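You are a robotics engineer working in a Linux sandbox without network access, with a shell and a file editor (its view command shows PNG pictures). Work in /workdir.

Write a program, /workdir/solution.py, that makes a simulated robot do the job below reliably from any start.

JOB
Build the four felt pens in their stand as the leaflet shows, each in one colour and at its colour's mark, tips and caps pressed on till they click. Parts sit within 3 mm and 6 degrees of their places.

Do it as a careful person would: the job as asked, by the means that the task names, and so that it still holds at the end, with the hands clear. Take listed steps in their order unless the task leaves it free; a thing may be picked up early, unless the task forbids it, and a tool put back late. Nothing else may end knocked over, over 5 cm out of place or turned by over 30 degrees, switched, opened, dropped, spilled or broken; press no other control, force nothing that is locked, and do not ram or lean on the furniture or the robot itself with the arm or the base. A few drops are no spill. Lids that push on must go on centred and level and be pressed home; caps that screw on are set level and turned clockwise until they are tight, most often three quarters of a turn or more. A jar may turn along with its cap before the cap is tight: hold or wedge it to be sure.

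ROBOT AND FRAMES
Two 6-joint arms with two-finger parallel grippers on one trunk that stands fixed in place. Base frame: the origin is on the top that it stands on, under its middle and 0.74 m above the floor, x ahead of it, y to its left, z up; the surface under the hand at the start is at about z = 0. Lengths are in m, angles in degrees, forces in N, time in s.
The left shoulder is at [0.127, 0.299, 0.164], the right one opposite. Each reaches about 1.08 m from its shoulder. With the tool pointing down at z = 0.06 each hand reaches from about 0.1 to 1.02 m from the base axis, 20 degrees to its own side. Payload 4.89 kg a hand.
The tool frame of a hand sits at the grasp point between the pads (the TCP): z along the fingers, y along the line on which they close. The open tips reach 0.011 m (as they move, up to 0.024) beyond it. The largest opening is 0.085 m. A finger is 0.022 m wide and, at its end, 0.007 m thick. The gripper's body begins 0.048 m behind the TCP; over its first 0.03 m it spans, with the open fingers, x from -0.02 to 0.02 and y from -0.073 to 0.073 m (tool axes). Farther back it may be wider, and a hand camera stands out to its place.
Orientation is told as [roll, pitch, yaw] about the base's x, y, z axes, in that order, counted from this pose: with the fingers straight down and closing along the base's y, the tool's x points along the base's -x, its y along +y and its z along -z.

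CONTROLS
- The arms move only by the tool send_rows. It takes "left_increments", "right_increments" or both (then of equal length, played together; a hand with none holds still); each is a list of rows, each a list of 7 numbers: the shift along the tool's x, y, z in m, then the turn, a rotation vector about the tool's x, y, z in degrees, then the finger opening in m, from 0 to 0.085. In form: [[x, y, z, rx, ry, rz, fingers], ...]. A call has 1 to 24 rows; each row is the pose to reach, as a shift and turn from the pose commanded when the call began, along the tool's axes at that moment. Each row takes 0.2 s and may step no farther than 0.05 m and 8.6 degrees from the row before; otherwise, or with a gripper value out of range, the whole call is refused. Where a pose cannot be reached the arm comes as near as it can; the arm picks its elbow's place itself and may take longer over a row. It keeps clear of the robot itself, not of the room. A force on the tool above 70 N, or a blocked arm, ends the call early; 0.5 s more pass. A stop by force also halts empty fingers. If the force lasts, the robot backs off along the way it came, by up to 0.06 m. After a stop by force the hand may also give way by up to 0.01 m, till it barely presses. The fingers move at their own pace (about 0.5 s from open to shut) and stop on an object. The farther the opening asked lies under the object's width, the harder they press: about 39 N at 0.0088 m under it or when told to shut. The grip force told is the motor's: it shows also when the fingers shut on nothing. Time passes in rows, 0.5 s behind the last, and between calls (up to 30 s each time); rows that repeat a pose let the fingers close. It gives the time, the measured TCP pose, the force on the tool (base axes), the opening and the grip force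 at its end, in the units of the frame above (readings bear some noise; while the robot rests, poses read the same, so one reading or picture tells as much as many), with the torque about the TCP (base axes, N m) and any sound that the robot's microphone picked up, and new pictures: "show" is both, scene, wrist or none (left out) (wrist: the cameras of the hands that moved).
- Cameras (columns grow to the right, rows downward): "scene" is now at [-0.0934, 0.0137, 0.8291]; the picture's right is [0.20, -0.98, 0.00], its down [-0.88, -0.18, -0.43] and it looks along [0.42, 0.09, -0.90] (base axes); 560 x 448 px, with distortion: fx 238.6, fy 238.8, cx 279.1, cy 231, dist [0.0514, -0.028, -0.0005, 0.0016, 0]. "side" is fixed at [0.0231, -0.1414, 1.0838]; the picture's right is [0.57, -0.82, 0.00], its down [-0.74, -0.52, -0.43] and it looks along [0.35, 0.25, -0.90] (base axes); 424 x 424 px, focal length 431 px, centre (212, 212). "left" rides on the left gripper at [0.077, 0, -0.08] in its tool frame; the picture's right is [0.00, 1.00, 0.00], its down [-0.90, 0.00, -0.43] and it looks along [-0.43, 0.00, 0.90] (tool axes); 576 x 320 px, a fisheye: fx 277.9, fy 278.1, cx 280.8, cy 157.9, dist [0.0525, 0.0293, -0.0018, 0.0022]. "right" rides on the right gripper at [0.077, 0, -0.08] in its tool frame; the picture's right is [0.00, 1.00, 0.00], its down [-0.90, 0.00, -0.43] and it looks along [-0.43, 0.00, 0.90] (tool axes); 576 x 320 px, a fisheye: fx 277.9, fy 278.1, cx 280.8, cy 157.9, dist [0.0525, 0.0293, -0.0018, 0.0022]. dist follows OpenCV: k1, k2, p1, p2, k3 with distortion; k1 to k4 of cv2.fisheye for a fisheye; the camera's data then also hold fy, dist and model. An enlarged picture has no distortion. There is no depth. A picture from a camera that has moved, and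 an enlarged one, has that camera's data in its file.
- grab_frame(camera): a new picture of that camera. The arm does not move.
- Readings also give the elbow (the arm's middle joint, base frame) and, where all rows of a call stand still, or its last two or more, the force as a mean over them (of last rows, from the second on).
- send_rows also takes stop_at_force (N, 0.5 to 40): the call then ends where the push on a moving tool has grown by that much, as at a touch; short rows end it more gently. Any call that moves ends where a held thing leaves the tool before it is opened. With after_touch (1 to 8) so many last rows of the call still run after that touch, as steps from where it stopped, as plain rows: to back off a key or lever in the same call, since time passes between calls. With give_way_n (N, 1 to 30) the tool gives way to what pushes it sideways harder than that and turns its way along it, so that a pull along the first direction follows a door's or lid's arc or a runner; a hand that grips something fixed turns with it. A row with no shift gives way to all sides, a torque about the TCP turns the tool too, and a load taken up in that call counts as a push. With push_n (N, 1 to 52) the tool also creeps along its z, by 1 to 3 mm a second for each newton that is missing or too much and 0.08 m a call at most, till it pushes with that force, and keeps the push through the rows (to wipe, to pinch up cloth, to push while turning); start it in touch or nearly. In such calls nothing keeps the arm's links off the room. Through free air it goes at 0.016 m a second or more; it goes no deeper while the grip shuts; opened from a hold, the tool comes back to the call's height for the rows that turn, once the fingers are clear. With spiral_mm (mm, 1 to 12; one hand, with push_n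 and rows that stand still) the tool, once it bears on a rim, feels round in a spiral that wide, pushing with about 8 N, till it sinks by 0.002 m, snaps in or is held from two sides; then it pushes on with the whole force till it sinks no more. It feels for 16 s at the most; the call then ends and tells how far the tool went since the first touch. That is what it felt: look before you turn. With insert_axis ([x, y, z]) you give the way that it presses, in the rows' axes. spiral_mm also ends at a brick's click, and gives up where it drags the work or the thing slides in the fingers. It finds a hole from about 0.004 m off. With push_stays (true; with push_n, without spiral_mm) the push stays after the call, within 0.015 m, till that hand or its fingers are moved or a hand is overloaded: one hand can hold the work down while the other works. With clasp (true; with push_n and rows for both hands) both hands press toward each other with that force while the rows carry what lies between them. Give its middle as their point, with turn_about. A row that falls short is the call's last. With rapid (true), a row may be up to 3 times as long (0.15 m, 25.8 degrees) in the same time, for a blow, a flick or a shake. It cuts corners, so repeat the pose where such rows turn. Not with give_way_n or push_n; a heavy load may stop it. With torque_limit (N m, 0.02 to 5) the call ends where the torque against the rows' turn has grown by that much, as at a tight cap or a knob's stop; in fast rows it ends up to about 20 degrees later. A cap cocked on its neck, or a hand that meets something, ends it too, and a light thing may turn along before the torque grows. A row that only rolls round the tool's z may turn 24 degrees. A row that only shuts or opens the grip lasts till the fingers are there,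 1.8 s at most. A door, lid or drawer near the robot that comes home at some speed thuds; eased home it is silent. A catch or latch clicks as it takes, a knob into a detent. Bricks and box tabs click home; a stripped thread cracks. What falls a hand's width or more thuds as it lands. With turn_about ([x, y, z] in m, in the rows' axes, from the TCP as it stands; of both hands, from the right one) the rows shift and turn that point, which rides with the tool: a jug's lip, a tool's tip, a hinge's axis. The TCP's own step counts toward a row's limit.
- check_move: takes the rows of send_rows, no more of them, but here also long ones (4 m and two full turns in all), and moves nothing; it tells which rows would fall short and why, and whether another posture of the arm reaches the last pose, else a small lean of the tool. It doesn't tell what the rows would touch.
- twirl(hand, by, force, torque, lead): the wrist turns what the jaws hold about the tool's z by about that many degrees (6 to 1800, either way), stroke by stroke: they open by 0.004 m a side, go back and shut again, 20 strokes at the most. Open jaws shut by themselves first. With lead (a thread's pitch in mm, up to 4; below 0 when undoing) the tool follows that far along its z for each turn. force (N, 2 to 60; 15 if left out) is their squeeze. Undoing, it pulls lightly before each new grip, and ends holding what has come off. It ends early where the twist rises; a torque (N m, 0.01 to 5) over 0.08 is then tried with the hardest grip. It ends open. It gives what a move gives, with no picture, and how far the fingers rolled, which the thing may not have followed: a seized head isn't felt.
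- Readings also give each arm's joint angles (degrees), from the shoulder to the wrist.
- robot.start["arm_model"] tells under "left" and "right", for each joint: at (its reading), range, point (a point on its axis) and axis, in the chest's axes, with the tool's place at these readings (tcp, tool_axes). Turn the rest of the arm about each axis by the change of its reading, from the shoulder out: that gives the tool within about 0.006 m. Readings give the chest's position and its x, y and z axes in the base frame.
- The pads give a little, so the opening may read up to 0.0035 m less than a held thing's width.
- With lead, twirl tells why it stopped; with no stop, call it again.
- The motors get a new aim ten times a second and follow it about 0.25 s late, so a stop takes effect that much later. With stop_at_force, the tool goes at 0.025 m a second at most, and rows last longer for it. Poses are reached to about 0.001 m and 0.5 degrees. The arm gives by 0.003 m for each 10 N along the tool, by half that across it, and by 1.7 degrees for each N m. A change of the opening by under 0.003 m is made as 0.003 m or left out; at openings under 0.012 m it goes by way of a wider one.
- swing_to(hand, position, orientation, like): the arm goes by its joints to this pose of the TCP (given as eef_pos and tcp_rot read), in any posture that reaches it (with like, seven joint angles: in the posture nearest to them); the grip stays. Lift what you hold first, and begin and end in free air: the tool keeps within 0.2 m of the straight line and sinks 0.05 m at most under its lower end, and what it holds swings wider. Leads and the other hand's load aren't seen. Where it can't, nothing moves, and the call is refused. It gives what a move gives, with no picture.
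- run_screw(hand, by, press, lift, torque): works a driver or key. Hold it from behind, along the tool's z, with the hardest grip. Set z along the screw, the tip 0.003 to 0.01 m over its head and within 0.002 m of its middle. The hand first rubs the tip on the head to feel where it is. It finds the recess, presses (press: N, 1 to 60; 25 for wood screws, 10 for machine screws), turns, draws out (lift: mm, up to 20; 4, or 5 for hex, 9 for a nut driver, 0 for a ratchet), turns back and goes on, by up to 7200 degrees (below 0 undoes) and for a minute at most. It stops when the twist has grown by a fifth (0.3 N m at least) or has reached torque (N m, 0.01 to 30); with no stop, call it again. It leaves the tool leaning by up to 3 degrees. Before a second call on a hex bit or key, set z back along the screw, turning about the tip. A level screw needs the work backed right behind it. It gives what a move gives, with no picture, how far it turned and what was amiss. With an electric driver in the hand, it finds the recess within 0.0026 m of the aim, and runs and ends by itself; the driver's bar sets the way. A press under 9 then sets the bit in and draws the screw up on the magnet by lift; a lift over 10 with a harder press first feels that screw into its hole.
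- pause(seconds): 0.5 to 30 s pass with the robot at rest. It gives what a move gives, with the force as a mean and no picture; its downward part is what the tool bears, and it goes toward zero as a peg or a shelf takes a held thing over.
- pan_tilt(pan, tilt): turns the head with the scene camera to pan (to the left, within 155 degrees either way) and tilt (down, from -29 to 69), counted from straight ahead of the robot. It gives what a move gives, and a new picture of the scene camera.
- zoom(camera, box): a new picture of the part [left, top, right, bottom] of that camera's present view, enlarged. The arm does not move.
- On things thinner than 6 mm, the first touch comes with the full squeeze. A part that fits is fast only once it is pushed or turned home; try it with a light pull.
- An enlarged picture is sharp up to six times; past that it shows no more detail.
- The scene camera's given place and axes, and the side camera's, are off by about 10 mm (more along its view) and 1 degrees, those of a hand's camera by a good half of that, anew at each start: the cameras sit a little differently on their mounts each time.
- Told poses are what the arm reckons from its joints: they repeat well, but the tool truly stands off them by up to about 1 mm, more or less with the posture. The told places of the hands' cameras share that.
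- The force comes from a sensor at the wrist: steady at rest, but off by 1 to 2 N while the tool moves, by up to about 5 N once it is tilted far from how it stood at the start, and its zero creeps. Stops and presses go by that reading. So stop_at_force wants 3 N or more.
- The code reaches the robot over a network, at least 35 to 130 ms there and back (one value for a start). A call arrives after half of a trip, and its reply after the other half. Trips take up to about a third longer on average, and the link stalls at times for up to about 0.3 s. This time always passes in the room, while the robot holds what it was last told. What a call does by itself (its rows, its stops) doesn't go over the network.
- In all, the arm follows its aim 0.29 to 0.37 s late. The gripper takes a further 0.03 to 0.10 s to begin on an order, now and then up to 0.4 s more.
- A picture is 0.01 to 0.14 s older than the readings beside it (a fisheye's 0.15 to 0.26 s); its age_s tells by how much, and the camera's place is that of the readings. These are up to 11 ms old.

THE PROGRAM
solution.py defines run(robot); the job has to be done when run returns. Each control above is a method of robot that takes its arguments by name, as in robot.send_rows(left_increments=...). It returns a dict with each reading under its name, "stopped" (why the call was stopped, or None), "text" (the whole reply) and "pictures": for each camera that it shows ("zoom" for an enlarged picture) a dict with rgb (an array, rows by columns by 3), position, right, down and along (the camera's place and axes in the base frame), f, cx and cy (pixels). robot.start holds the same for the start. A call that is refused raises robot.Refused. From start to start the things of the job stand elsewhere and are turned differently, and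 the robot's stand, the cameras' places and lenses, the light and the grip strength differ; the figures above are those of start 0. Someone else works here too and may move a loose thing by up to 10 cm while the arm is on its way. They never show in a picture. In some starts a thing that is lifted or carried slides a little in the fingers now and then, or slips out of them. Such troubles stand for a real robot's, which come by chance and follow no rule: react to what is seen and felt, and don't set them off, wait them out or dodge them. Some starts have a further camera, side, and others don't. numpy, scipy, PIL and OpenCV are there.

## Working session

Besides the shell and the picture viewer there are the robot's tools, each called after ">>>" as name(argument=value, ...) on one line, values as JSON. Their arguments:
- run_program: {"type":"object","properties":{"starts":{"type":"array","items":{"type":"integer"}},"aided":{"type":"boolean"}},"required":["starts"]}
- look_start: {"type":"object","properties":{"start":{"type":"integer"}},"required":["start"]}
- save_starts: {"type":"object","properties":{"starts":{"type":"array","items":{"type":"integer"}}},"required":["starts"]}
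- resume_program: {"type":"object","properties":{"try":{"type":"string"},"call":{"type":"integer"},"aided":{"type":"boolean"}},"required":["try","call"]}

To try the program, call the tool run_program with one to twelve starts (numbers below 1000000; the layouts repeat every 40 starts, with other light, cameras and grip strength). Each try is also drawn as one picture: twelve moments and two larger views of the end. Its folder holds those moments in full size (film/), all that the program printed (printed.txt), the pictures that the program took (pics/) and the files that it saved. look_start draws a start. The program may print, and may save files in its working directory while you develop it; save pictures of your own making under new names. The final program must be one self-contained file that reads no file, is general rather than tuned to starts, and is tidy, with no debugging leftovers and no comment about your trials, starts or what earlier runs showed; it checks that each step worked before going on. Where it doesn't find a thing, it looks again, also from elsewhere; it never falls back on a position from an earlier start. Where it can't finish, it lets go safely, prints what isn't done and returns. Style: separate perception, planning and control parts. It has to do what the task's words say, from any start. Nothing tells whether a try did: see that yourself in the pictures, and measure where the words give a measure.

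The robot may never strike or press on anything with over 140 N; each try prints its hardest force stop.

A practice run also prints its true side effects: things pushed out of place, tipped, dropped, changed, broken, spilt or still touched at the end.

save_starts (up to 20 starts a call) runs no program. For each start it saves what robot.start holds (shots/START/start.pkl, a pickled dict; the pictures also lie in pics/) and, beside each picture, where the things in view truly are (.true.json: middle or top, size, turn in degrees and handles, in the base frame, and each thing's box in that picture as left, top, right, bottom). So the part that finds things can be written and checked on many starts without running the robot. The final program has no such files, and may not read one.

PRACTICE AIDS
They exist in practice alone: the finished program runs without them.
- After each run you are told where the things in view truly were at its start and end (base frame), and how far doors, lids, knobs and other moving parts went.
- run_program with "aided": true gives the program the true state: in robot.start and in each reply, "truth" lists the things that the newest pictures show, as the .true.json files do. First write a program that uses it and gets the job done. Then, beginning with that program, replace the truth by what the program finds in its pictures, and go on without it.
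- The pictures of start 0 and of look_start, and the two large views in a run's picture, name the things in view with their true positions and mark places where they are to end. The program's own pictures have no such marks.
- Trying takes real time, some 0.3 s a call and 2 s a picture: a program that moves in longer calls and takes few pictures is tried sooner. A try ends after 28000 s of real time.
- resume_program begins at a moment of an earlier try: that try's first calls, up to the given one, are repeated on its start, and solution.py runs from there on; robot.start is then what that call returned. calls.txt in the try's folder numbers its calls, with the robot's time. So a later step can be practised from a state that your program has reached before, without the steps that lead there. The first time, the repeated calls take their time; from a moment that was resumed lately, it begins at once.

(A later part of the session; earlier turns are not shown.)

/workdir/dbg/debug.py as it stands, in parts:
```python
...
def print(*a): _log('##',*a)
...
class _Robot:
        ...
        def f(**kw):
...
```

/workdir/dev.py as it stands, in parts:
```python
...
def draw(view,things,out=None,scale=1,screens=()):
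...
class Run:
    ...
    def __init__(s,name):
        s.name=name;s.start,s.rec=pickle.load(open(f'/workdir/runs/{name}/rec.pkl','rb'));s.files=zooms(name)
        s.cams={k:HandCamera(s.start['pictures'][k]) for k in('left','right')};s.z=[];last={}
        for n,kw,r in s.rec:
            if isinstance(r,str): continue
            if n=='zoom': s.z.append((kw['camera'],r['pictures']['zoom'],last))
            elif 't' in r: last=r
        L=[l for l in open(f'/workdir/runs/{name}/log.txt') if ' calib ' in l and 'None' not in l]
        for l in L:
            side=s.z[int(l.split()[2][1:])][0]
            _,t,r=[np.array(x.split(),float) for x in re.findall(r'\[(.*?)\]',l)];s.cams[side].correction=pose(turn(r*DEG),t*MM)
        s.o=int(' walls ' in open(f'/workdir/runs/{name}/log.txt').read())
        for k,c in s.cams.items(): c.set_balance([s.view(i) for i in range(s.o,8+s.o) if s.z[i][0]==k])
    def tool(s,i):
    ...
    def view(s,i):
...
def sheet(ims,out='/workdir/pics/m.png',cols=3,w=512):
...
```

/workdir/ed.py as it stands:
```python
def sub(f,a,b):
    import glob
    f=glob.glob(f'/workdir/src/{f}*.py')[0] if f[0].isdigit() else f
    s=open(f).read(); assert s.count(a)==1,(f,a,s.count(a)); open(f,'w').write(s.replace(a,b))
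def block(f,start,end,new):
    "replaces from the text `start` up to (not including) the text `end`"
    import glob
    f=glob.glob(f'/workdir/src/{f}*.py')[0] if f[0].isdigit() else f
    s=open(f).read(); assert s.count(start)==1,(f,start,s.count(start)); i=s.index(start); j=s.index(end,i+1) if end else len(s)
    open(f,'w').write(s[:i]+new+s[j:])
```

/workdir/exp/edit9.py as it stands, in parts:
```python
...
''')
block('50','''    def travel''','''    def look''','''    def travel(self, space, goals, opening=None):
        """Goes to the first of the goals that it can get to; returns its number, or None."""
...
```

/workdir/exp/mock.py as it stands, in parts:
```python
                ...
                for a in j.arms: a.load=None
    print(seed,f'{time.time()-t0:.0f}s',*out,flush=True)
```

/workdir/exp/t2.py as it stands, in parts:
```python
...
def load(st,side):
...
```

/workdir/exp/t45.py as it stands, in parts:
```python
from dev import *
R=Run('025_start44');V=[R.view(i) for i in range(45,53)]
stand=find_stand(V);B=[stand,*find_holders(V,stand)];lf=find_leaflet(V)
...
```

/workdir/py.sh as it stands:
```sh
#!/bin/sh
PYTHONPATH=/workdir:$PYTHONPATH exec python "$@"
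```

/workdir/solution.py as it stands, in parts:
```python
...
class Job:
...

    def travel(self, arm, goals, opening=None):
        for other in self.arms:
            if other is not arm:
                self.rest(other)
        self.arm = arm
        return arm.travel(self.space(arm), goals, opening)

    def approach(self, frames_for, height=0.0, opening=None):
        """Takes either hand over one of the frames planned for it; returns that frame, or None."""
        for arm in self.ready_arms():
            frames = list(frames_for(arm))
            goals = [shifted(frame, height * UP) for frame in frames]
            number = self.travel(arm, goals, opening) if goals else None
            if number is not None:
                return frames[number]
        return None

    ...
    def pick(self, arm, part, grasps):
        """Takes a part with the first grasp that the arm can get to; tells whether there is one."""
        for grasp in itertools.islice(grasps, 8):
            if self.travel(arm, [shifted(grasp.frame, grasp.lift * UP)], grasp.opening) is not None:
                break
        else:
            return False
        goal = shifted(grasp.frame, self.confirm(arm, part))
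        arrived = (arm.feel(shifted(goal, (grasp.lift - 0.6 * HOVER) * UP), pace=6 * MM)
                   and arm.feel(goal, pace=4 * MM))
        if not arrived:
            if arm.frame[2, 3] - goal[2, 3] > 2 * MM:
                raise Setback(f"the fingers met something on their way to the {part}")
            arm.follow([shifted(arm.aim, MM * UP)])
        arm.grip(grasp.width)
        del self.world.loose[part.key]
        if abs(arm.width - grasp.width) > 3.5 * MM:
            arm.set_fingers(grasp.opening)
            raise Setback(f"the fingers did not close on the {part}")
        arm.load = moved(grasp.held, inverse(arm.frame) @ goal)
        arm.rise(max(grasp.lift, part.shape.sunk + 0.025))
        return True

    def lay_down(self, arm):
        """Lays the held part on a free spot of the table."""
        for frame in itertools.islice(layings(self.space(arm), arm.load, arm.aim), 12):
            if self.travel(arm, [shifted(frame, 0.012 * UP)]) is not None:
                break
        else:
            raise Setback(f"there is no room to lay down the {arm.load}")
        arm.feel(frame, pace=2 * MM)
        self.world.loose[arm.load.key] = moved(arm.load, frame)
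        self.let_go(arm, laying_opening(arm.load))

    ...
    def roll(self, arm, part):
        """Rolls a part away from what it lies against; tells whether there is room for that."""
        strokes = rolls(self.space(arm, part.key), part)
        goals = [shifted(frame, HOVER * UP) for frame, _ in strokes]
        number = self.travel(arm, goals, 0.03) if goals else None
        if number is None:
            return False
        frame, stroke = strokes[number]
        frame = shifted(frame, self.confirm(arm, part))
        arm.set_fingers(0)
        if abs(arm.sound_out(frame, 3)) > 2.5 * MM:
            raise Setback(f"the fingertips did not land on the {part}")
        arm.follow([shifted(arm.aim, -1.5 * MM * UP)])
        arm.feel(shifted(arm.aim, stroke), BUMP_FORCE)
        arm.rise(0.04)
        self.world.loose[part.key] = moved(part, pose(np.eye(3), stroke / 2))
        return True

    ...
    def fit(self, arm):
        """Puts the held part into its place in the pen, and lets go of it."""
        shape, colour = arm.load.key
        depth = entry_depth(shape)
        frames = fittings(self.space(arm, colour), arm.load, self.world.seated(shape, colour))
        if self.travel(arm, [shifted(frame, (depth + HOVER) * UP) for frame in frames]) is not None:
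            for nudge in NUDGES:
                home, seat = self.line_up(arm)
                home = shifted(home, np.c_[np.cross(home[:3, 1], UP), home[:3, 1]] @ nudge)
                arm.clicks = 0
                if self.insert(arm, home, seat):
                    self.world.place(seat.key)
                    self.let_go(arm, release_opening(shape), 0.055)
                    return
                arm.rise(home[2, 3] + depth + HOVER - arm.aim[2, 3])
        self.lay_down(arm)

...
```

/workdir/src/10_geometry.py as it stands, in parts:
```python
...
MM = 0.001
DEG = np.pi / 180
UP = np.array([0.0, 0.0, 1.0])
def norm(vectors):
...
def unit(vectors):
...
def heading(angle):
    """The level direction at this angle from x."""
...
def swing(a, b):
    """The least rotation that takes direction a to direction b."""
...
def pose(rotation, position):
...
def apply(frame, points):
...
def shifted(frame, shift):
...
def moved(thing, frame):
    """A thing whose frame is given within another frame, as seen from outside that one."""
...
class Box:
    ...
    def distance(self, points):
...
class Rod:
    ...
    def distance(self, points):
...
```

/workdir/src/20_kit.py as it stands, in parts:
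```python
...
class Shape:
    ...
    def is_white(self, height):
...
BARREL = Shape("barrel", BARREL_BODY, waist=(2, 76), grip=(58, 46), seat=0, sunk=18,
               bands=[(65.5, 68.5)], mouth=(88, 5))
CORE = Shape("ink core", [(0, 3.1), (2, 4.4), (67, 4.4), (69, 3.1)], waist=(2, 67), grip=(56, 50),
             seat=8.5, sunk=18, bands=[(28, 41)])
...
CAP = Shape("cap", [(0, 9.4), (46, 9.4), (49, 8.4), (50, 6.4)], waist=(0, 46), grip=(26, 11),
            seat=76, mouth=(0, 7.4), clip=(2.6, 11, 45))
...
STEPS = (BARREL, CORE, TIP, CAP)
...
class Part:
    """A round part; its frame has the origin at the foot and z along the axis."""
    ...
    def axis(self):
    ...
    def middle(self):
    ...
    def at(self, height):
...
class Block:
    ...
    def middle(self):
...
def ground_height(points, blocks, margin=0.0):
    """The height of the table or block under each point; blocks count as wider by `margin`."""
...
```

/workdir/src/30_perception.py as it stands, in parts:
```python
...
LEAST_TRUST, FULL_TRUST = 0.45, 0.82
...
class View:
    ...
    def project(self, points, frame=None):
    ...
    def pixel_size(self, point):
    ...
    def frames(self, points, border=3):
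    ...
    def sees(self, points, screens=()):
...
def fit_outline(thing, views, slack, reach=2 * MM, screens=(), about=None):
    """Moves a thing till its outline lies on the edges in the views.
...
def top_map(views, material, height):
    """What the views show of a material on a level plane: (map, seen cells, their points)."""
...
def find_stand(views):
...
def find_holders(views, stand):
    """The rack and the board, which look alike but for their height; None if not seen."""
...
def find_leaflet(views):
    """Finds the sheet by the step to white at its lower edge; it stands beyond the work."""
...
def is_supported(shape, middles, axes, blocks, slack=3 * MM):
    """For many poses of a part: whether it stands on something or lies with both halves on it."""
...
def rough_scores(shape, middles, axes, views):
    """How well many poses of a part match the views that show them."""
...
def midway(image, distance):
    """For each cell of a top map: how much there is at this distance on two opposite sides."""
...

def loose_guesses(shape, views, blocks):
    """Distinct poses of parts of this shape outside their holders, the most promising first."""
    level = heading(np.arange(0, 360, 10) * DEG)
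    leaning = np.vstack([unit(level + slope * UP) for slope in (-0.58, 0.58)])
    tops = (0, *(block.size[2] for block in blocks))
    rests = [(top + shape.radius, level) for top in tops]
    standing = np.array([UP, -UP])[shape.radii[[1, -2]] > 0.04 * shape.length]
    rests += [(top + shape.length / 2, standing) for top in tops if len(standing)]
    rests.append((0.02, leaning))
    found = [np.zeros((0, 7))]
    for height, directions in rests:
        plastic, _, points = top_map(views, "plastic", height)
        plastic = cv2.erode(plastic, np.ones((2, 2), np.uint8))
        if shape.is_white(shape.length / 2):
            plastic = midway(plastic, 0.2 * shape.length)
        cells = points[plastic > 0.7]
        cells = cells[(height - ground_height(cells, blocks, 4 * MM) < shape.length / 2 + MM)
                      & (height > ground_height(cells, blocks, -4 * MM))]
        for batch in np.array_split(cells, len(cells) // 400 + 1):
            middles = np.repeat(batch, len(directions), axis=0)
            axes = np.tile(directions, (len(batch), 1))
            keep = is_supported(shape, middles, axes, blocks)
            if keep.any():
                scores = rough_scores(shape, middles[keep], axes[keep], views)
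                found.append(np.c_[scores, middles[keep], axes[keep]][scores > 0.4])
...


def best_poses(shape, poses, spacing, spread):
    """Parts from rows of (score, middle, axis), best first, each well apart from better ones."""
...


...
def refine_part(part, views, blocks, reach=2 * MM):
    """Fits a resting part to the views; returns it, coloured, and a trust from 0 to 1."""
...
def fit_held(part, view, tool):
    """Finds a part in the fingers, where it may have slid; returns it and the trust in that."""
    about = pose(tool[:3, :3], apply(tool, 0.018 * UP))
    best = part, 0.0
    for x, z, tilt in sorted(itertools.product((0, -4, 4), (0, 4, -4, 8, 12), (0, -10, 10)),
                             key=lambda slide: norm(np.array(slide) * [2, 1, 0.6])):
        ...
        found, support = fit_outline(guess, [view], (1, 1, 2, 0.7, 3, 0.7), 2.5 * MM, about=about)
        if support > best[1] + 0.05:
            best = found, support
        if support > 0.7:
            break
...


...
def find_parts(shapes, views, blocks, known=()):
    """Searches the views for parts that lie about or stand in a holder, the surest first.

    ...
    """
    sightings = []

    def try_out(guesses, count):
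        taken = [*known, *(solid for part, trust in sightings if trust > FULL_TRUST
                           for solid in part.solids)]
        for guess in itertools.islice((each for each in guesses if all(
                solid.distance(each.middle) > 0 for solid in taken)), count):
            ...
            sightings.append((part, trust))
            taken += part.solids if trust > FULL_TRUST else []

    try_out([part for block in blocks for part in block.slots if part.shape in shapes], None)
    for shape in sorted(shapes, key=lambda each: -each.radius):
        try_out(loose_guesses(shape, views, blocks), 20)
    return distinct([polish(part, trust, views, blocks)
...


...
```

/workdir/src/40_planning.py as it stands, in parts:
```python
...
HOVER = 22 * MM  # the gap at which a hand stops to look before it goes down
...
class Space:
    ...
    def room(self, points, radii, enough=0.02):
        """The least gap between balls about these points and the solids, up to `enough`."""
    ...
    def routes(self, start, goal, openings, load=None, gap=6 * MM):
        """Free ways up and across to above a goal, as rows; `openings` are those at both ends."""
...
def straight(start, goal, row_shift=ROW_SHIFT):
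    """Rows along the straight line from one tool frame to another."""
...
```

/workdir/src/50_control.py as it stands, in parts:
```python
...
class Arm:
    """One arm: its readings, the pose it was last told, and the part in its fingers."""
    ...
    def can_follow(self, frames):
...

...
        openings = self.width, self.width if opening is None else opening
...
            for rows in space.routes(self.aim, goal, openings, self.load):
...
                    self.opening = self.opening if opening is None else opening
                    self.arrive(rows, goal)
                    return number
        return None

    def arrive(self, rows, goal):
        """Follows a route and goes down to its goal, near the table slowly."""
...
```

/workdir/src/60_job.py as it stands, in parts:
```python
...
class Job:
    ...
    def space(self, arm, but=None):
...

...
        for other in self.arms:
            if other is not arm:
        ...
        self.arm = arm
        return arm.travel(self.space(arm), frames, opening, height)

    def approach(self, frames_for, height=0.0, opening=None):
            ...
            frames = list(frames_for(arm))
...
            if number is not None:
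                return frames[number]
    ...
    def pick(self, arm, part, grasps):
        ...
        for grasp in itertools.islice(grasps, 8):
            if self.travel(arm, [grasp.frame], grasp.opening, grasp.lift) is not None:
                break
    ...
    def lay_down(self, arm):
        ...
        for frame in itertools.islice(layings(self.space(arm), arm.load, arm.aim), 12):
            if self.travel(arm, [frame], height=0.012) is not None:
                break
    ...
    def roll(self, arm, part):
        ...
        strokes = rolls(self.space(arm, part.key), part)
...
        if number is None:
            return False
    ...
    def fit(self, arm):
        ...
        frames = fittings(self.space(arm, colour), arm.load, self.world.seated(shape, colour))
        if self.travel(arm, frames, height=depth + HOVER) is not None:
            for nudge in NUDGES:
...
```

View /workdir/pics/m.png

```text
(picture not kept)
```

```bash
cd /workdir && cat > /tmp/e.py <<'EOF'
from ed import *
block('50','    def travel(self, space, goals','    def arrive(','''    def travel(self, space, frames, opening, height):
        """Goes to a height over the first frame that it can get to; returns its number, or None."""
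        openings = self.width, self.width if opening is None else opening
        for number, frame in enumerate(frames):
            goal = shifted(frame, height * UP)
            for rows in space.routes(self.aim, goal, openings, self.load):
                if self.can_follow(rows + straight(rows[-1], frame)):
                    self.opening = self.opening if opening is None else opening
                    self.arrive(rows, goal)
                    return number
        return None

''')
sub('60','''    def travel(self, arm, goals, opening=None):
''','''    def travel(self, arm, frames, opening=None, height=0.0):
        """Like Arm.travel, after the other arm has made room."""
''')
sub('60','arm.travel(self.space(arm), goals, opening)','arm.travel(self.space(arm), frames, opening, height)')
sub('60','''            goals = [shifted(frame, height * UP) for frame in frames]
            number = self.travel(arm, goals, opening) if goals else None
''','''            number = self.travel(arm, frames, opening, height) if frames else None
''')
sub('60','self.travel(arm, [shifted(grasp.frame, grasp.lift * UP)], grasp.opening)','self.travel(arm, [grasp.frame], grasp.opening, grasp.lift)')
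sub('60','self.travel(arm, [shifted(frame, 0.012 * UP)])','self.travel(arm, [frame], height=0.012)')
sub('60','''        goals = [shifted(frame, HOVER * UP) for frame, _ in strokes]
        number = self.travel(arm, goals, 0.03) if goals else None
''','''        number = self.travel(arm, [frame for frame, _ in strokes], 0.03, HOVER) if strokes else None
''')
sub('60','self.travel(arm, [shifted(frame, (depth + HOVER) * UP) for frame in frames])','self.travel(arm, frames, height=depth + HOVER)')
EOF
./py.sh /tmp/e.py
grep -h "inspect red barrel" runs/026_start49/log.txt | tail -2 | cut -c1-120; grep -h "inspect black barrel" runs/026_start46/log.txt | tail -2| cut -c1-120; grep -h -B4 -A1 "on its way up" runs/026_start5[16]/log.txt | cut -c1-150
cat > exp/crop.py <<'EOF'
"crop.py RUN:Z0:Z1:x,y,z ... two best crops each"
from dev import *
ims=[]
for a in sys.argv[1:]:
    run,z0,z1,p=a.split(':');R=Run(run);p=np.array([p.split(',')],float)*MM;o=[]
    for z in range(int(z0),int(z1)):
        v=R.view(z)
        if v.frames(p,30)[0] and v.sees(p)[0]:
            h=int(.06/v.pixel_size(p[0]));im=cv2.resize(cv2.getRectSubPix(draw(v,[]),(2*h,2*h),tuple(map(float,v.project(p)[0]))),(260,260),interpolation=cv2.INTER_CUBIC)
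            cv2.putText(im,f'{run[-2:]} z{z}',(3,16),0,.5,(255,0,255),1);o.append((norm((v.eye-p[0])[:2]),im))
    ims+=[i for _,i in sorted(o,key=lambda e:e[0])[:2]]
sheet(ims,cols=4,w=260)
EOF
OMP_NUM_THREADS=1 ./py.sh exp/crop.py 026_start41:48:56:299,287,57 026_start56:81:89:308,185,57 026_start49:369:377:271,252,31 026_start41:423:442:343,-185,23
```

```text
160s c106 z22 inspect red barrel [321.8 449.9 48.1] yaw 96 pitch 87.9 moved [0.0 0.0 0.0]
2560s c1669 z361 inspect red barrel [346.0 318.4 66.7] yaw 145 pitch 88.8 moved [0.0 0.0 0.0]
346s c204 z32 inspect black barrel [352.1 300.8 48.1] yaw -176 pitch 89.7 moved [0.0 0.0 0.0]
650s c403 z74 inspect black barrel [350.4 250.5 44.0] yaw 135 pitch 89.9 moved [0.0 0.0 0.0]
351s c200 z36   seen blu-ink:0.91 gre-ink:0.84 bla-bar:0.83 red-ink:0.83 gre-bar:0.71
351s c200 z36 inspect green barrel [310.7 187.2 30.2] yaw -117 pitch -0.9 moved [-0.2 -0.3 0.1]
366s c206 z37   confirm left green barrel [-0.4 0.3 -0.0] 0.76 tilt 46 open [20.9]
375s c211 z37   stop: stopped in row 6 (left hand): the held thing left the tool; the commanded pose is now the measured one
376s c212 z37 ## Looking again, since the hand was stopped on its way up.
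376s c212 z37   last fits {'Stand': 0.95, 'Board': 0.96, 'Part': 0.76, 'Rack': 0.9} green barrel [310.2 187.5 30.0] yaw -117 pitch -2.0 0.76
--
483s c294 z45   seen gre-bar:0.77
483s c294 z45 inspect green barrel [160.7 118.7 7.6] yaw 180 pitch -0.2 moved [0.7 -1.3 -0.9]
499s c300 z46   confirm left green barrel [0.4 0.7 -0.0] 0.72 tilt 45 open [26.9]
509s c307 z46   stop: stopped in row 6 (left hand): the held thing left the tool; the commanded pose is now the measured one
510s c308 z46 ## Looking again, since the hand was stopped on its way up.
510s c308 z46   last fits {'Stand': 0.85, 'Board': 0.97, 'Part': 0.72} green barrel [161.1 119.4 7.5] yaw 180 pitch -1.9 0.72
```

View /workdir/pics/m.png

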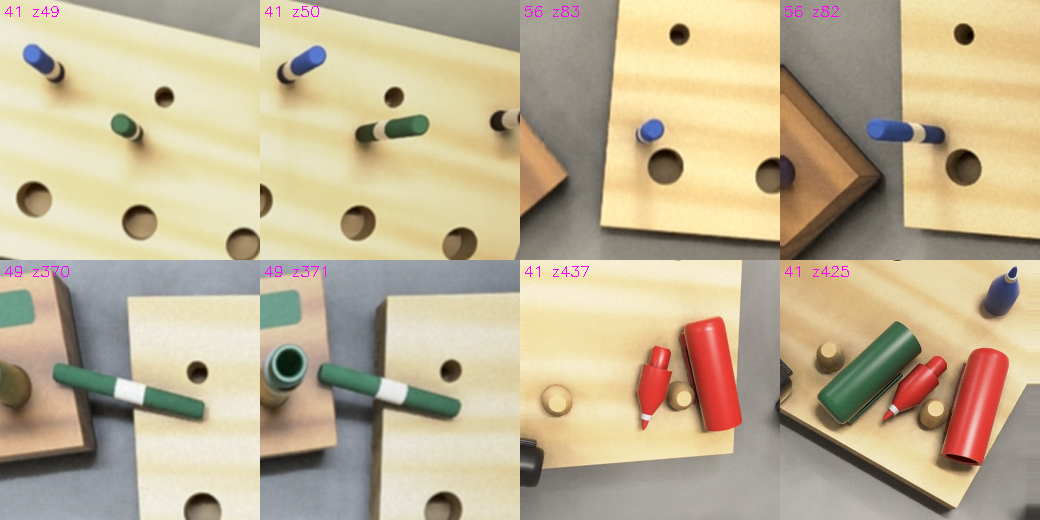

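```bash
cd /workdir && cat > exp/t51.py <<'EOF'
from dev import *
ims=[]
for run,z,m,yaw,pi,c in (('026_start51',37,[310.7,187.2,30.2],-117,-.9,206),('026_start56',46,[160.7,118.7,7.6],180,-.2,300)):
    R=Run(run);ax=unit(heading(yaw*DEG)+np.tan(pi*DEG)*UP);p=Part(BARREL,'',pose(swing(UP,ax),np.array(m)*MM-.044*ax))
    ims+=[draw(R.view(k),[p]) for k in (z-1,z)]
    for n,kw,r in R.rec[c:c+9]:
        if 'left_eef_pos' in r: print(n[:5],round(r['left_eef_pos'][2]*1e3,1),round(r['left_grip_width']*1e3,1),r['left_force'],r['left_grasp_force'],end=' | ')
    print()
sheet(ims,cols=4,w=340)
EOF
OMP_NUM_THREADS=1 ./py.sh exp/t51.py; grep -h "green barrel" runs/026_start5[16]/log.txt | grep "inspect\|pick True" | cut -d' ' -f3- | cut -c1-110;  grep -h "pick True left .* barrel" runs/026_start{44,55,41}/log.txt | grep -v "\-1.00\]" | cut -d' ' -f3-
```

```text
send_ 72.6 20.8 [-3.6, -0.5, 3.8] 0.1 | send_ 47.5 20.8 [-3.7, -0.1, 3.6] 0.0 | send_ 47.5 16.8 [-3.8, 0.0, 3.8] 17.2 | send_ 47.5 16.8 [-3.5, 0.0, 3.9] 38.3 | send_ 91.2 0.0 [-3.9, -0.5, 2.7] 30.7 | pause 91.2 0.0 [-3.7, -0.5, 2.8] 30.1 | pause 91.2 0.0 [-3.9, -0.4, 2.8] 30.5 | send_ 161.6 0.0 [-3.3, -0.1, 2.2] 30.5 | pause 161.5 0.0 [-3.4, 0.0, 2.3] 30.9 | 
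send_ 49.5 26.8 [-0.5, 1.9, -1.5] 0.1 | send_ 25.5 26.8 [-1.2, 1.5, -0.8] 0.1 | send_ 25.4 22.0 [-1.1, 1.8, -1.1] 0.0 | send_ 25.4 18.9 [-0.8, 1.7, -1.0] 0.0 | send_ 25.4 16.8 [-0.9, 2.0, -0.6] 17.4 | send_ 25.4 16.8 [-1.0, 1.7, -0.9] 29.8 | send_ 68.7 0.0 [-0.9, 1.9, -1.9] 22.5 | pause 68.6 0.0 [-0.8, 1.9, -2.1] 23.0 | pause 68.6 0.0 [-0.9, 2.0, -1.7] 23.1 | 
z25 inspect green barrel [341.8 238.3 47.2] yaw 173 pitch 89.6 moved [0.0 0.0 0.0]
z26 pick True left green barrel w [16.8] [0.1 -0.2 82.2][0.00 -0.00 -1.00]
z36 inspect green barrel [310.7 187.2 30.2] yaw -117 pitch -0.9 moved [-0.2 -0.3 0.1]
z63 inspect green barrel [335.8 275.6 29.8] yaw -123 pitch -0.5 moved [-0.6 -0.2 0.4]
z64 pick True left green barrel w [16.8] [-39.1 0.1 17.5][1.00 -0.00 -0.00]
z66 inspect green barrel [419.7 460.0 8.0] yaw -90 pitch -0.9 moved [-0.3 0.0 -0.5]
z67 pick True left green barrel w [16.8] [40.3 -0.2 65.3][-0.71 0.00 -0.71]
z25 inspect green barrel [328.7 252.0 47.4] yaw -138 pitch 89.8 moved [0.0 0.0 0.0]
z26 pick True left green barrel w [16.4] [0.1 -0.7 82.3][-0.00 -0.00 -1.00]
z36 inspect green barrel [135.5 129.0 7.5] yaw -132 pitch 0.1 moved [0.1 0.4 -0.7]
z37 pick True left green barrel w [16.8] [39.2 -0.3 16.8][-1.00 0.00 -0.00]
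z45 inspect green barrel [160.7 118.7 7.6] yaw 180 pitch -0.2 moved [0.7 -1.3 -0.9]
z56 inspect green barrel [149.6 117.3 8.6] yaw -175 pitch -1.1 moved [0.2 -0.2 1.3]
z57 pick True left green barrel w [16.8] [46.1 -0.6 43.4][-0.90 -0.00 -0.43]
z59 inspect green barrel [160.9 119.0 7.8] yaw -179 pitch -0.1 moved [0.9 -1.0 -0.7]
z60 pick True left green barrel w [16.8] [39.7 -0.2 65.1][-0.71 0.00 -0.71]
z52 pick True left red barrel w [16.8] [40.0 0.2 64.9][-0.71 0.00 -0.70]
z66 pick True left red barrel w [16.8] [40.0 -0.6 65.1][-0.71 -0.00 -0.71]
z80 pick True left red barrel w [16.8] [40.1 -0.0 65.6][-0.71 -0.00 -0.71]
z94 pick True left red barrel w [16.8] [39.9 0.6 65.2][-0.71 0.00 -0.70]
z37 pick True left green barrel w [16.4] [39.0 -0.2 20.1][-1.00 0.00 0.00]
z46 pick True left green barrel w [16.8] [40.3 -0.1 65.1][-0.71 -0.00 -0.71]
```

View /workdir/pics/m.png

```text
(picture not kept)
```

```bash
cd /workdir; awk '{z=substr($3,2)+0} (z>=52 && z<=56)||(z>=94&&z<=96)' runs/026_start44/log.txt | grep -v "stock\|stop:" | cut -d' ' -f2- | cut -c1-130; grep -h -A6 "pick True left green barrel.*-0.71" runs/026_start5{1,5,6}/log.txt | grep "insert" | cut -d' ' -f3-
```

```text
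c321 z52   confirm left red barrel [-0.0 0.2 0.0] 0.96 tilt 47 open [25.3]
c328 z52 pick True left red barrel w [16.8] [40.0 0.2 64.9][-0.71 0.00 -0.70]
c334 z53   held 0.77 foot [-1.9 0.2 5.1] tilt [-0.2 -1.0 0.2]
c334 z53   seat [186.2 1.1 4.2] stand 0.83 [0.4 0.4 -0.2]
c338 z53 insert False red barrel off [-0.2 -0.8 22.7] F [1.0 0.9 0.2]
c341 z54   held 0.80 foot [-0.2 -0.0 0.4] tilt [-0.0 0.8 0.0]
c341 z54   seat [186.1 1.3 4.2] stand 0.81 [-0.1 0.2 -0.0]
c344 z54 insert False red barrel off [0.5 0.6 22.7] F [0.6 0.7 -0.3]
c347 z55   held 0.80 foot [0.3 0.1 -0.0] tilt [0.0 0.6 -0.0]
c347 z55   seat [186.0 1.1 4.2] stand 0.84 [-0.2 -0.1 0.0]
c350 z55 insert False red barrel off [0.3 -0.4 22.6] F [0.8 0.8 -0.1]
c353 z56   held 0.76 foot [0.3 -0.1 0.5] tilt [0.0 0.4 -0.0]
c353 z56   seat [186.1 1.1 4.0] stand 0.86 [0.1 0.0 -0.2]
c357 z56 insert False red barrel off [0.1 0.2 22.4] F [0.7 0.6 0.2]
c626 z94   confirm left red barrel [0.2 -0.1 -0.0] 0.91 tilt 46 open [29.0]
c633 z94 pick True left red barrel w [16.8] [39.9 0.6 65.2][-0.71 0.00 -0.70]
c638 z95   held 0.74 foot [1.7 0.3 -1.1] tilt [-0.4 2.5 0.4]
c638 z95   seat [185.9 0.9 4.1] stand 0.94 [-0.2 -0.2 0.0]
c641 z95 insert True red barrel off [-0.0 0.5 1.9] F [0.2 2.2 3.5]
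c652 z96   gap [-0.2] F [0.8 1.1 0.5] stand 0.69 [-0.0 -0.4 -0.2]
c653 z96 DONE red barrel 0
c653 z96 inspect red ink core [206.2 255.2 39.3] yaw 58 pitch 89.1 moved [0.0 0.0 0.0]
z68 insert False green barrel off [-0.0 -1.0 25.8] F [0.0 0.3 1.2]
z47 insert True green barrel off [-0.4 0.3 0.8] F [-1.0 -1.7 -0.1]
z61 insert False green barrel off [0.3 -0.5 23.7] F [-1.2 2.2 -0.5]
```

```bash
cd /workdir && for s in 44 51 56; do grep "insert .* barrel" runs/026_start$s/log.txt | sed 's/.* insert \(.\).*off \[\S* \S* \([0-9.-]*\)\].*/\1\2/' | tr '\n' ' '; echo; done; cat > exp/t52.py <<'EOF'
from dev import *
R=Run('026_start44')
for z in (53,54,57,60,63,67,77,81,95): f=R.tool(z);print(z,round(np.arccos(-f[2,2])/DEG,1),round(np.arcsin(f[2,1])/DEG,1),end=' | ')
sheet([draw(R.view(z),[]) for z in (53,63,95)],w=400)
EOF
OMP_NUM_THREADS=1 ./py.sh exp/t52.py
```

```text
T0.8 T18.0 T0.8 F22.7 F22.7 F22.6 F22.4 F22.5 F22.6 F22.9 F22.8 F22.6 F22.8 F22.4 F23.0 F23.0 F22.6 F22.3 F22.9 F22.9 F22.8 F22.8 F22.9 F22.9 F22.8 F22.7 F22.8 F23.0 F22.7 F22.5 F22.9 F22.7 F23.0 F22.7 F22.7 F23.0 T1.9 
T0.7 T0.5 T0.3 F25.8 T18.0 
T0.1 T17.6 T0.6 F23.7 F24.5 T9.4 
53 45.1 0.1 | 54 44.0 -0.1 | 57 46.2 -0.4 | 60 46.1 -0.4 | 63 46.3 0.1 | 67 44.9 -0.1 | 77 48.1 -0.3 | 81 45.0 -0.1 | 95 45.4 0.1 | 
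```

View /workdir/pics/m.png

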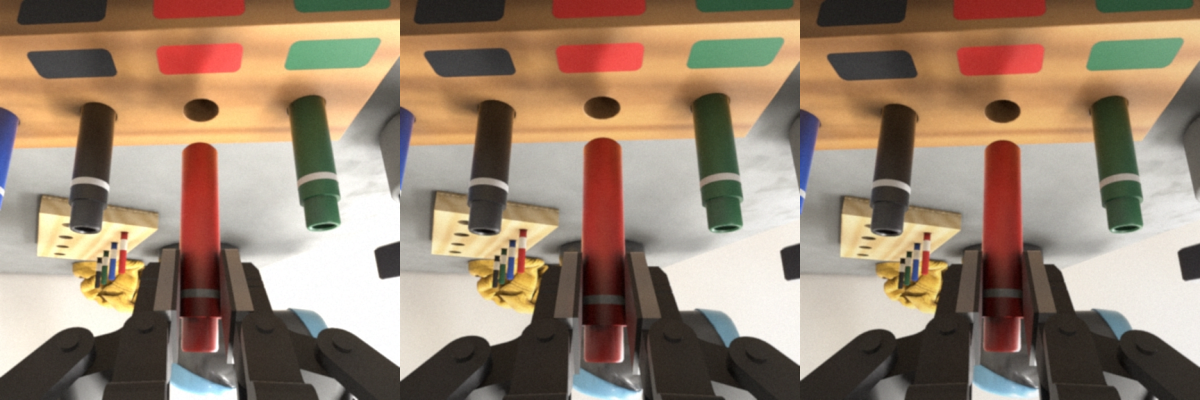

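```bash
cd /workdir && cat > exp/t53.py <<'EOF'
import pickle
st,rec=pickle.load(open('/workdir/runs/026_start44/rec.pkl','rb'))
for i in (332,333,335,336,337,338,342,343,344,348,349,350,639,640,641):
    n,kw,r=rec[i-1]
    if 't' in r: print(i,n,len(kw.get('left_increments',[])),kw.get('stop_at_force'),r['left_eef_pos'],r['left_force'],r['left_torque'],(r['stopped'] or '')[8:60],[k for k in r if not k.startswith(('left_','right_','chest','head','t','pict','stopped'))])
print(rec[342][2]['text'][-420:])
EOF
python exp/t53.py
```

```text
332 send_rows 4 None [0.1923, -0.0167, 0.1265] [0.5, 0.9, -0.9] [-0.02, 0.07, 0.14]  ["left joints allow a turn about the tool's z of"]
333 pause 0 None [0.1924, -0.0167, 0.1266] [0.7, 0.8, -0.3] [-0.06, 0.07, 0.15]  []
335 send_rows 4 4 [0.1917, -0.0201, 0.1105] [0.5, 0.9, -0.2] [-0.06, 0.06, 0.13]  ["left joints allow a turn about the tool's z of"]
336 send_rows 8 4 [0.1918, -0.0202, 0.1037] [0.7, 0.8, 3.2] [0.06, 0.12, 0.16]  ["left joints allow a turn about the tool's z of"]
337 send_rows 6 5 [0.1918, -0.0202, 0.1037] [0.7, 1.0, 0.5] [0.0, 0.08, 0.14] in row 3 (left hand): the force on the tool changed  ["left joints allow a turn about the tool's z of"]
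338 pause 0 None [0.1918, -0.0203, 0.1037] [1.0, 0.9, 0.2] [-0.08, 0.09, 0.17]  []
342 send_rows 5 4 [0.193, -0.0213, 0.1102] [0.6, 0.6, -0.3] [-0.03, 0.06, 0.13]  ["left joints allow a turn about the tool's z of"]
343 send_rows 8 4 [0.1931, -0.0215, 0.1035] [0.4, 1.0, 0.6] [-0.08, 0.03, 0.14] in row 8 (left hand): the force on the tool changed  ["left joints allow a turn about the tool's z of"]
344 pause 0 None [0.1931, -0.0215, 0.1035] [0.6, 0.7, -0.3] [-0.01, 0.05, 0.13]  []
348 send_rows 5 4 [0.1922, -0.0203, 0.1096] [0.7, 0.5, -0.4] [-0.04, 0.08, 0.17]  ["left joints allow a turn about the tool's z of"]
349 send_rows 8 4 [0.1923, -0.0206, 0.1034] [0.9, 0.9, 0.6] [-0.02, 0.1, 0.19] in row 8 (left hand): the force on the tool changed  ["left joints allow a turn about the tool's z of"]
350 pause 0 None [0.1923, -0.0207, 0.1034] [0.8, 0.8, -0.1] [-0.02, 0.09, 0.16]  []
639 send_rows 5 4 [0.191, -0.0181, 0.107] [0.8, 1.7, -0.1] [-0.15, 0.06, 0.2]  ["left joints allow a turn about the tool's z of"]
640 send_rows 8 4 [0.1914, -0.0178, 0.0988] [1.1, 2.1, 0.1] [-0.15, 0.05, 0.2]  ["left joints allow a turn about the tool's z of"]
641 send_rows 6 5 [0.1914, -0.0174, 0.0798] [0.2, 2.2, 3.5] [-0.09, 0.04, 0.15]  ["left joints allow a turn about the tool's z of"]
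, 0.0, 98.0, 96.9, 90.1, 0.0]
right_elbow: [0.0699, -0.4241, 0.5892]
left joints allow a turn about the tool's z of: [340.0, 0.0]
chest position: [-0.0001, 0.0, 0.164]
chest axes: [[1.0, 0.0, 0.0], [0.0, 1.0, 0.0], [0.0, 0.0, 1.0]]
head pan, tilt: [8.0, 67.6]
stopped in row 8 (left hand): the force on the tool changed by as much as was asked; the commanded pose now lies on the row's line, as far along as the tool got
```

```bash
cd /workdir; cat > exp/held.py <<'EOF'
"first line-ups after each pick: support of the unslid guess against the chosen one"
from dev import *
import os
for f in sorted(glob.glob('runs/02[4-6]*/log.txt')):
    L=open(f).read().split('\n');R=None;pick=None
    for i,l in enumerate(L):
        if 'pick True' in l: pick=l
        if ' held ' in l and 'foot' in l and pick:
            foot,tilt=[np.array(x.split(),float) for x in re.findall(r'\[(.*?)\]',l)]
            if norm(foot)>2.9 or abs(tilt[1])>5:
                R=R or Run(f.split('/')[1]);z=int(l.split()[2][1:]);_,a,ax=[np.array(x.split(),float) for x in re.findall(r'\[(.*?)\]',pick)]
                sh=next(s for s in STEPS if s.name in pick);tool=R.tool(z);p=moved(Part(sh,'',pose(swing(UP,unit(ax)),a*MM)),tool)
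                q,s0=fit_outline(p,[R.view(z)],(1,1,2,.7,3,.7),2.5*MM,about=pose(tool[:3,:3],apply(tool,.018*UP)))
                res=next((x.split()[4] for x in L[i:i+14] if ' insert ' in x),'-')
                print(R.name[1:].replace('_start','.'),z,sh.name[:3],round(np.arcsin(-ax[0])/DEG),f'{s0:.2f}',(q.at(0)-p.at(0))@tool[:3,:3]*1e3,'->',l.split()[4],foot,tilt[1],res)
            pick=None
EOF
OMP_NUM_THREADS=1 ./py.sh exp/held.py | sed 's/  */ /g'
```

```text
24.22 90 cap 35 0.80 [-1.2 -0. 2.6] -> 0.79 [-1.3 -0. 2.7] -1.7 True
24.24 96 cap 45 0.82 [ 3. 0. -1.] -> 0.82 [ 3. 0. -1.] 2.2 True
24.25 91 cap 45 0.88 [-3.2 -1. 2.1] -> 0.88 [-3.1 -1. 2.2] -3.3 True
24.25 110 cap 45 0.67 [ 2.6 1.1 -1.4] -> 0.67 [ 2.7 1.2 -1.4] 2.6 True
24.29 43 ink 45 0.76 [ 2.5 -0.3 -3.8] -> 0.75 [ 2.4 -0.4 -3.8] 2.4 True
24.8 76 cap 45 0.90 [ 3.2 1.1 -1.3] -> 0.90 [ 3.1 1.2 -1.3] 2.6 True
25.13 90 cap 45 0.89 [ 2.1 0.7 -2.2] -> 0.90 [ 2.2 0.8 -2.1] 0.9 True
25.3 90 cap 55 0.99 [ 2.1 -1.6 -1.2] -> 0.99 [ 2.2 -1.6 -1.1] 0.2 True
25.3 101 cap 45 0.75 [ 3.8 0.3 -2.5] -> 0.77 [ 3.9 0.3 -2.5] 3.2 True
25.45 34 bar 1 0.40 [-6.1 -1. 0.6] -> 0.74 [-0.6 0.3 16.4] -0.2 True
26.44 53 bar 45 0.65 [-0.6 0.4 -0.7] -> 0.77 [-1.9 0.2 5.1] -1.0 False
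26.44 67 bar 45 0.68 [ 1.1 1. -1.4] -> 0.79 [-0.1 0.8 4.2] 0.4 False
26.44 81 bar 45 0.69 [ 1.4 0.9 -0.9] -> 0.75 [0.3 0.8 4.7] 0.8 False
26.44 150 cap 55 0.77 [ 3. 0.1 -4.2] -> 0.78 [ 3. 0.1 -4.3] 1.2 True
26.49 803 cap 45 0.97 [ 2.9 0.1 -0.9] -> 0.96 [ 2.8 0.2 -0.9] 1.7 True
26.51 172 cap 45 0.93 [-3.3 -1.3 -0.9] -> 0.95 [-3.3 -1.3 -0.9] -4.6 True
26.51 213 cap 45 0.96 [ 1.1 -0.6 -3.7] -> 0.96 [ 1.1 -0.6 -3.7] 1.0 True
26.51 276 cap 66 0.75 [ 1.1 0.6 -2.5] -> 0.87 [ 1.2 0.5 -2.7] 3.4 True
26.58 139 cap 45 0.89 [ 2.6 -0.3 -1.4] -> 0.88 [ 2.6 -0.3 -1.5] 1.7 True
```

```bash
cd /workdir && cp src/30_perception.py /tmp/30_before.py && cat > /tmp/e.py <<'EOF'
from ed import *
sub('30','''    """Finds a part in the fingers, where it may have slid; returns it and the trust in that."""
    about = pose(tool[:3, :3], apply(tool, 0.018 * UP))
    best = part, 0.0
''','''    """Finds a part in the fingers; returns it and the trust in that.

    It is taken to have slid far only if that fits the picture much better.
    """
    about = pose(tool[:3, :3], apply(tool, 0.018 * UP))
    best, to_beat = (part, 0.0), 0.0
''')
sub('30','''        if support > best[1] + 0.05:
            best = found, support
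''','''        if support > to_beat:
            best, to_beat = (found, support), support + (0.05 if x or z or tilt else 0.15)
''')
block('30','def loose_guesses(','def best_poses(','''def resting_poses(shape, views, blocks):
    """Batches of middles and axes with which a part would cover plastic in the views.

    It may lie or stand on the table or a block, or lean from there on a higher block.
    """
    ways = [(0, slope) for slope in (0, 12, 22, 32, 44, 58, 90)]
    ways += [(block.size[2], slope) for block in blocks for slope in (0, 9, 90)]
    for top, slope in ways:
        rise, run = np.sin(slope * DEG), np.cos(slope * DEG)
        height = top + rise * shape.length / 2 + run * shape.radius
        plastic, _, points = top_map(views, "plastic", height)
        plastic = cv2.erode(plastic, np.ones((2, 2), np.uint8))
        if shape.is_white(shape.length / 2):
            plastic = np.max([midway(plastic, gap * MM) for gap in (0, 6, 11)], axis=0)
        cells = points[plastic > 0.7]
        cells = cells[(ground_height(cells, blocks, -4 * MM) <= top)
                      & (ground_height(cells, blocks, 4 * MM + run * rise * shape.length) >= top)]
        level = run * heading(np.arange(0, 360, 10) * DEG)
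        if slope == 0:
            axes = level
        elif slope == 90:
            axes = np.array([UP, -UP])[shape.radii[[1, -2]] > 0.04 * shape.length]
        else:
            axes = np.vstack([level + rise * UP, level - rise * UP])
            cells = cells[ground_height(cells, blocks, shape.length / 2) > top]
        for batch in np.array_split(cells, len(cells) // 400 + 1):
            yield np.repeat(batch, len(axes), axis=0), np.tile(axes, (len(batch), 1))


def loose_guesses(shape, views, blocks, taken):
    """Distinct poses of parts of a shape outside the taken solids, the most promising first."""
    found = [np.zeros((0, 7))]
    for middles, axes in resting_poses(shape, views, blocks):
        keep = is_supported(shape, middles, axes, blocks)
        if keep.any():
            scores = rough_scores(shape, middles[keep], axes[keep], views)
            found.append(np.c_[scores, middles[keep], axes[keep]][scores > 0.4])
    poses = np.vstack(found)
    for solid in taken:
        poses = poses[solid.distance(poses[:, 1:4]) > 0]
    return best_poses(shape, poses, 2 * shape.radius, 120 * DEG)


''')
sub('30','''    sightings = []

    def try_out(guesses, count):
        taken = [*known, *(solid for part, trust in sightings if trust > FULL_TRUST
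                           for solid in part.solids)]
''','''    sightings, taken = [], list(known)

    def try_out(guesses, count):
''')
sub('30','            taken += part.solids if trust > FULL_TRUST else []\n','            taken.extend(part.solids if trust > FULL_TRUST else [])\n')
sub('30','loose_guesses(shape, views, blocks), 20)','loose_guesses(shape, views, blocks, taken), 20)')
EOF
./py.sh /tmp/e.py
cat > exp/hard.py <<'EOF'
"hard finder cases: hard.py [v] N..."
from dev import *
C=[('026_start56',508,4,CAP,(398,-267,18)),('026_start56',508,(505,506),CAP,(398,-267,18)),('026_start41',48,4,CORE,(299,287,57)),('026_start56',81,4,CORE,(308,185,57)),
('026_start49',369,4,CORE,(271,252,31)),('026_start49',24,4,BARREL,(346,318,66)),('026_start46',34,4,BARREL,(350,250,44)),('025_start44',45,range(65,77),CORE,(57,54,4))]
for k in [int(a) for a in sys.argv[1:] if a!='v'] or range(len(C)):
    run,z0,zs,sh,p=C[k];p=np.array(p)*MM;R=Run(run);V=[R.view(z) for z in range(z0,z0+8)];stand=find_stand(V);B=[stand,*find_holders(V,stand)];lf=find_leaflet(V)
    W=V[:4] if zs==4 else [R.view(z) for z in zs];known=stand.prints+lf.solids+[s for q in stand.slots for s in q.solids]
    t0=time.time();r=find_parts(STEPS[STEPS.index(sh):],W,B,known)
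    print(k,f'{time.time()-t0:.0f}s',[(str(q),(q.middle-p)*1e3,round(np.arcsin(q.axis[2])/DEG),round(t,2)) for q,t in r if norm(q.middle-p)<.025],'weak:',[(str(q),round(t,2)) for q,t in r if t<.6],flush=True)
    if 'v' in sys.argv:
        for n,g in enumerate(loose_guesses(sh,W,B,known)):
            if norm(g.middle-p)<.025: q,t=refine_part(g,W,B);print('   ',n,(g.middle-p)*1e3,round(np.arcsin(g.axis[2])/DEG),rough_scores(sh,g.middle[None],g.axis[None],W)*100,round(t,2),(q.middle-p)*1e3)
EOF
export OMP_NUM_THREADS=1; ./py.sh exp/hard.py 0 1 2 3 7 > /tmp/m1.txt & ./py.sh exp/hard.py 4 5 6 > /tmp/m2.txt; wait; cat /tmp/m1.txt /tmp/m2.txt | sed 's/array//g; s/  */ /g'
```

```text
0 4s [('black cap', ([-0.2, -0.1, -0.9]), -23, 0.77)] weak: []
1 1s [('black cap', ([-0.1, -0.3, -0.6]), -23, 0.82)] weak: []
2 9s [('green ink core', ([-0.2, -0.5, -0.4]), -89, 0.71)] weak: [('green cap', 0.5)]
3 8s [('blue ink core', ([ 1. , -0.4, -0.8]), -89, 0.72)] weak: []
7 36s [('black ink core', ([-0. , -0.9, 0.7]), 0, 0.66)] weak: [('blue tip', 0.49)]
4 14s [('black tip', ([ 5. , -11.3, -11.5]), 52, 0.6)] weak: [('black tip', 0.6), ('black cap', 0.58), ('black tip', 0.52), ('blue tip', 0.49)]
5 18s [] weak: [('black cap', 0.56)]
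6 13s [] weak: [('red tip', 0.57)]
```

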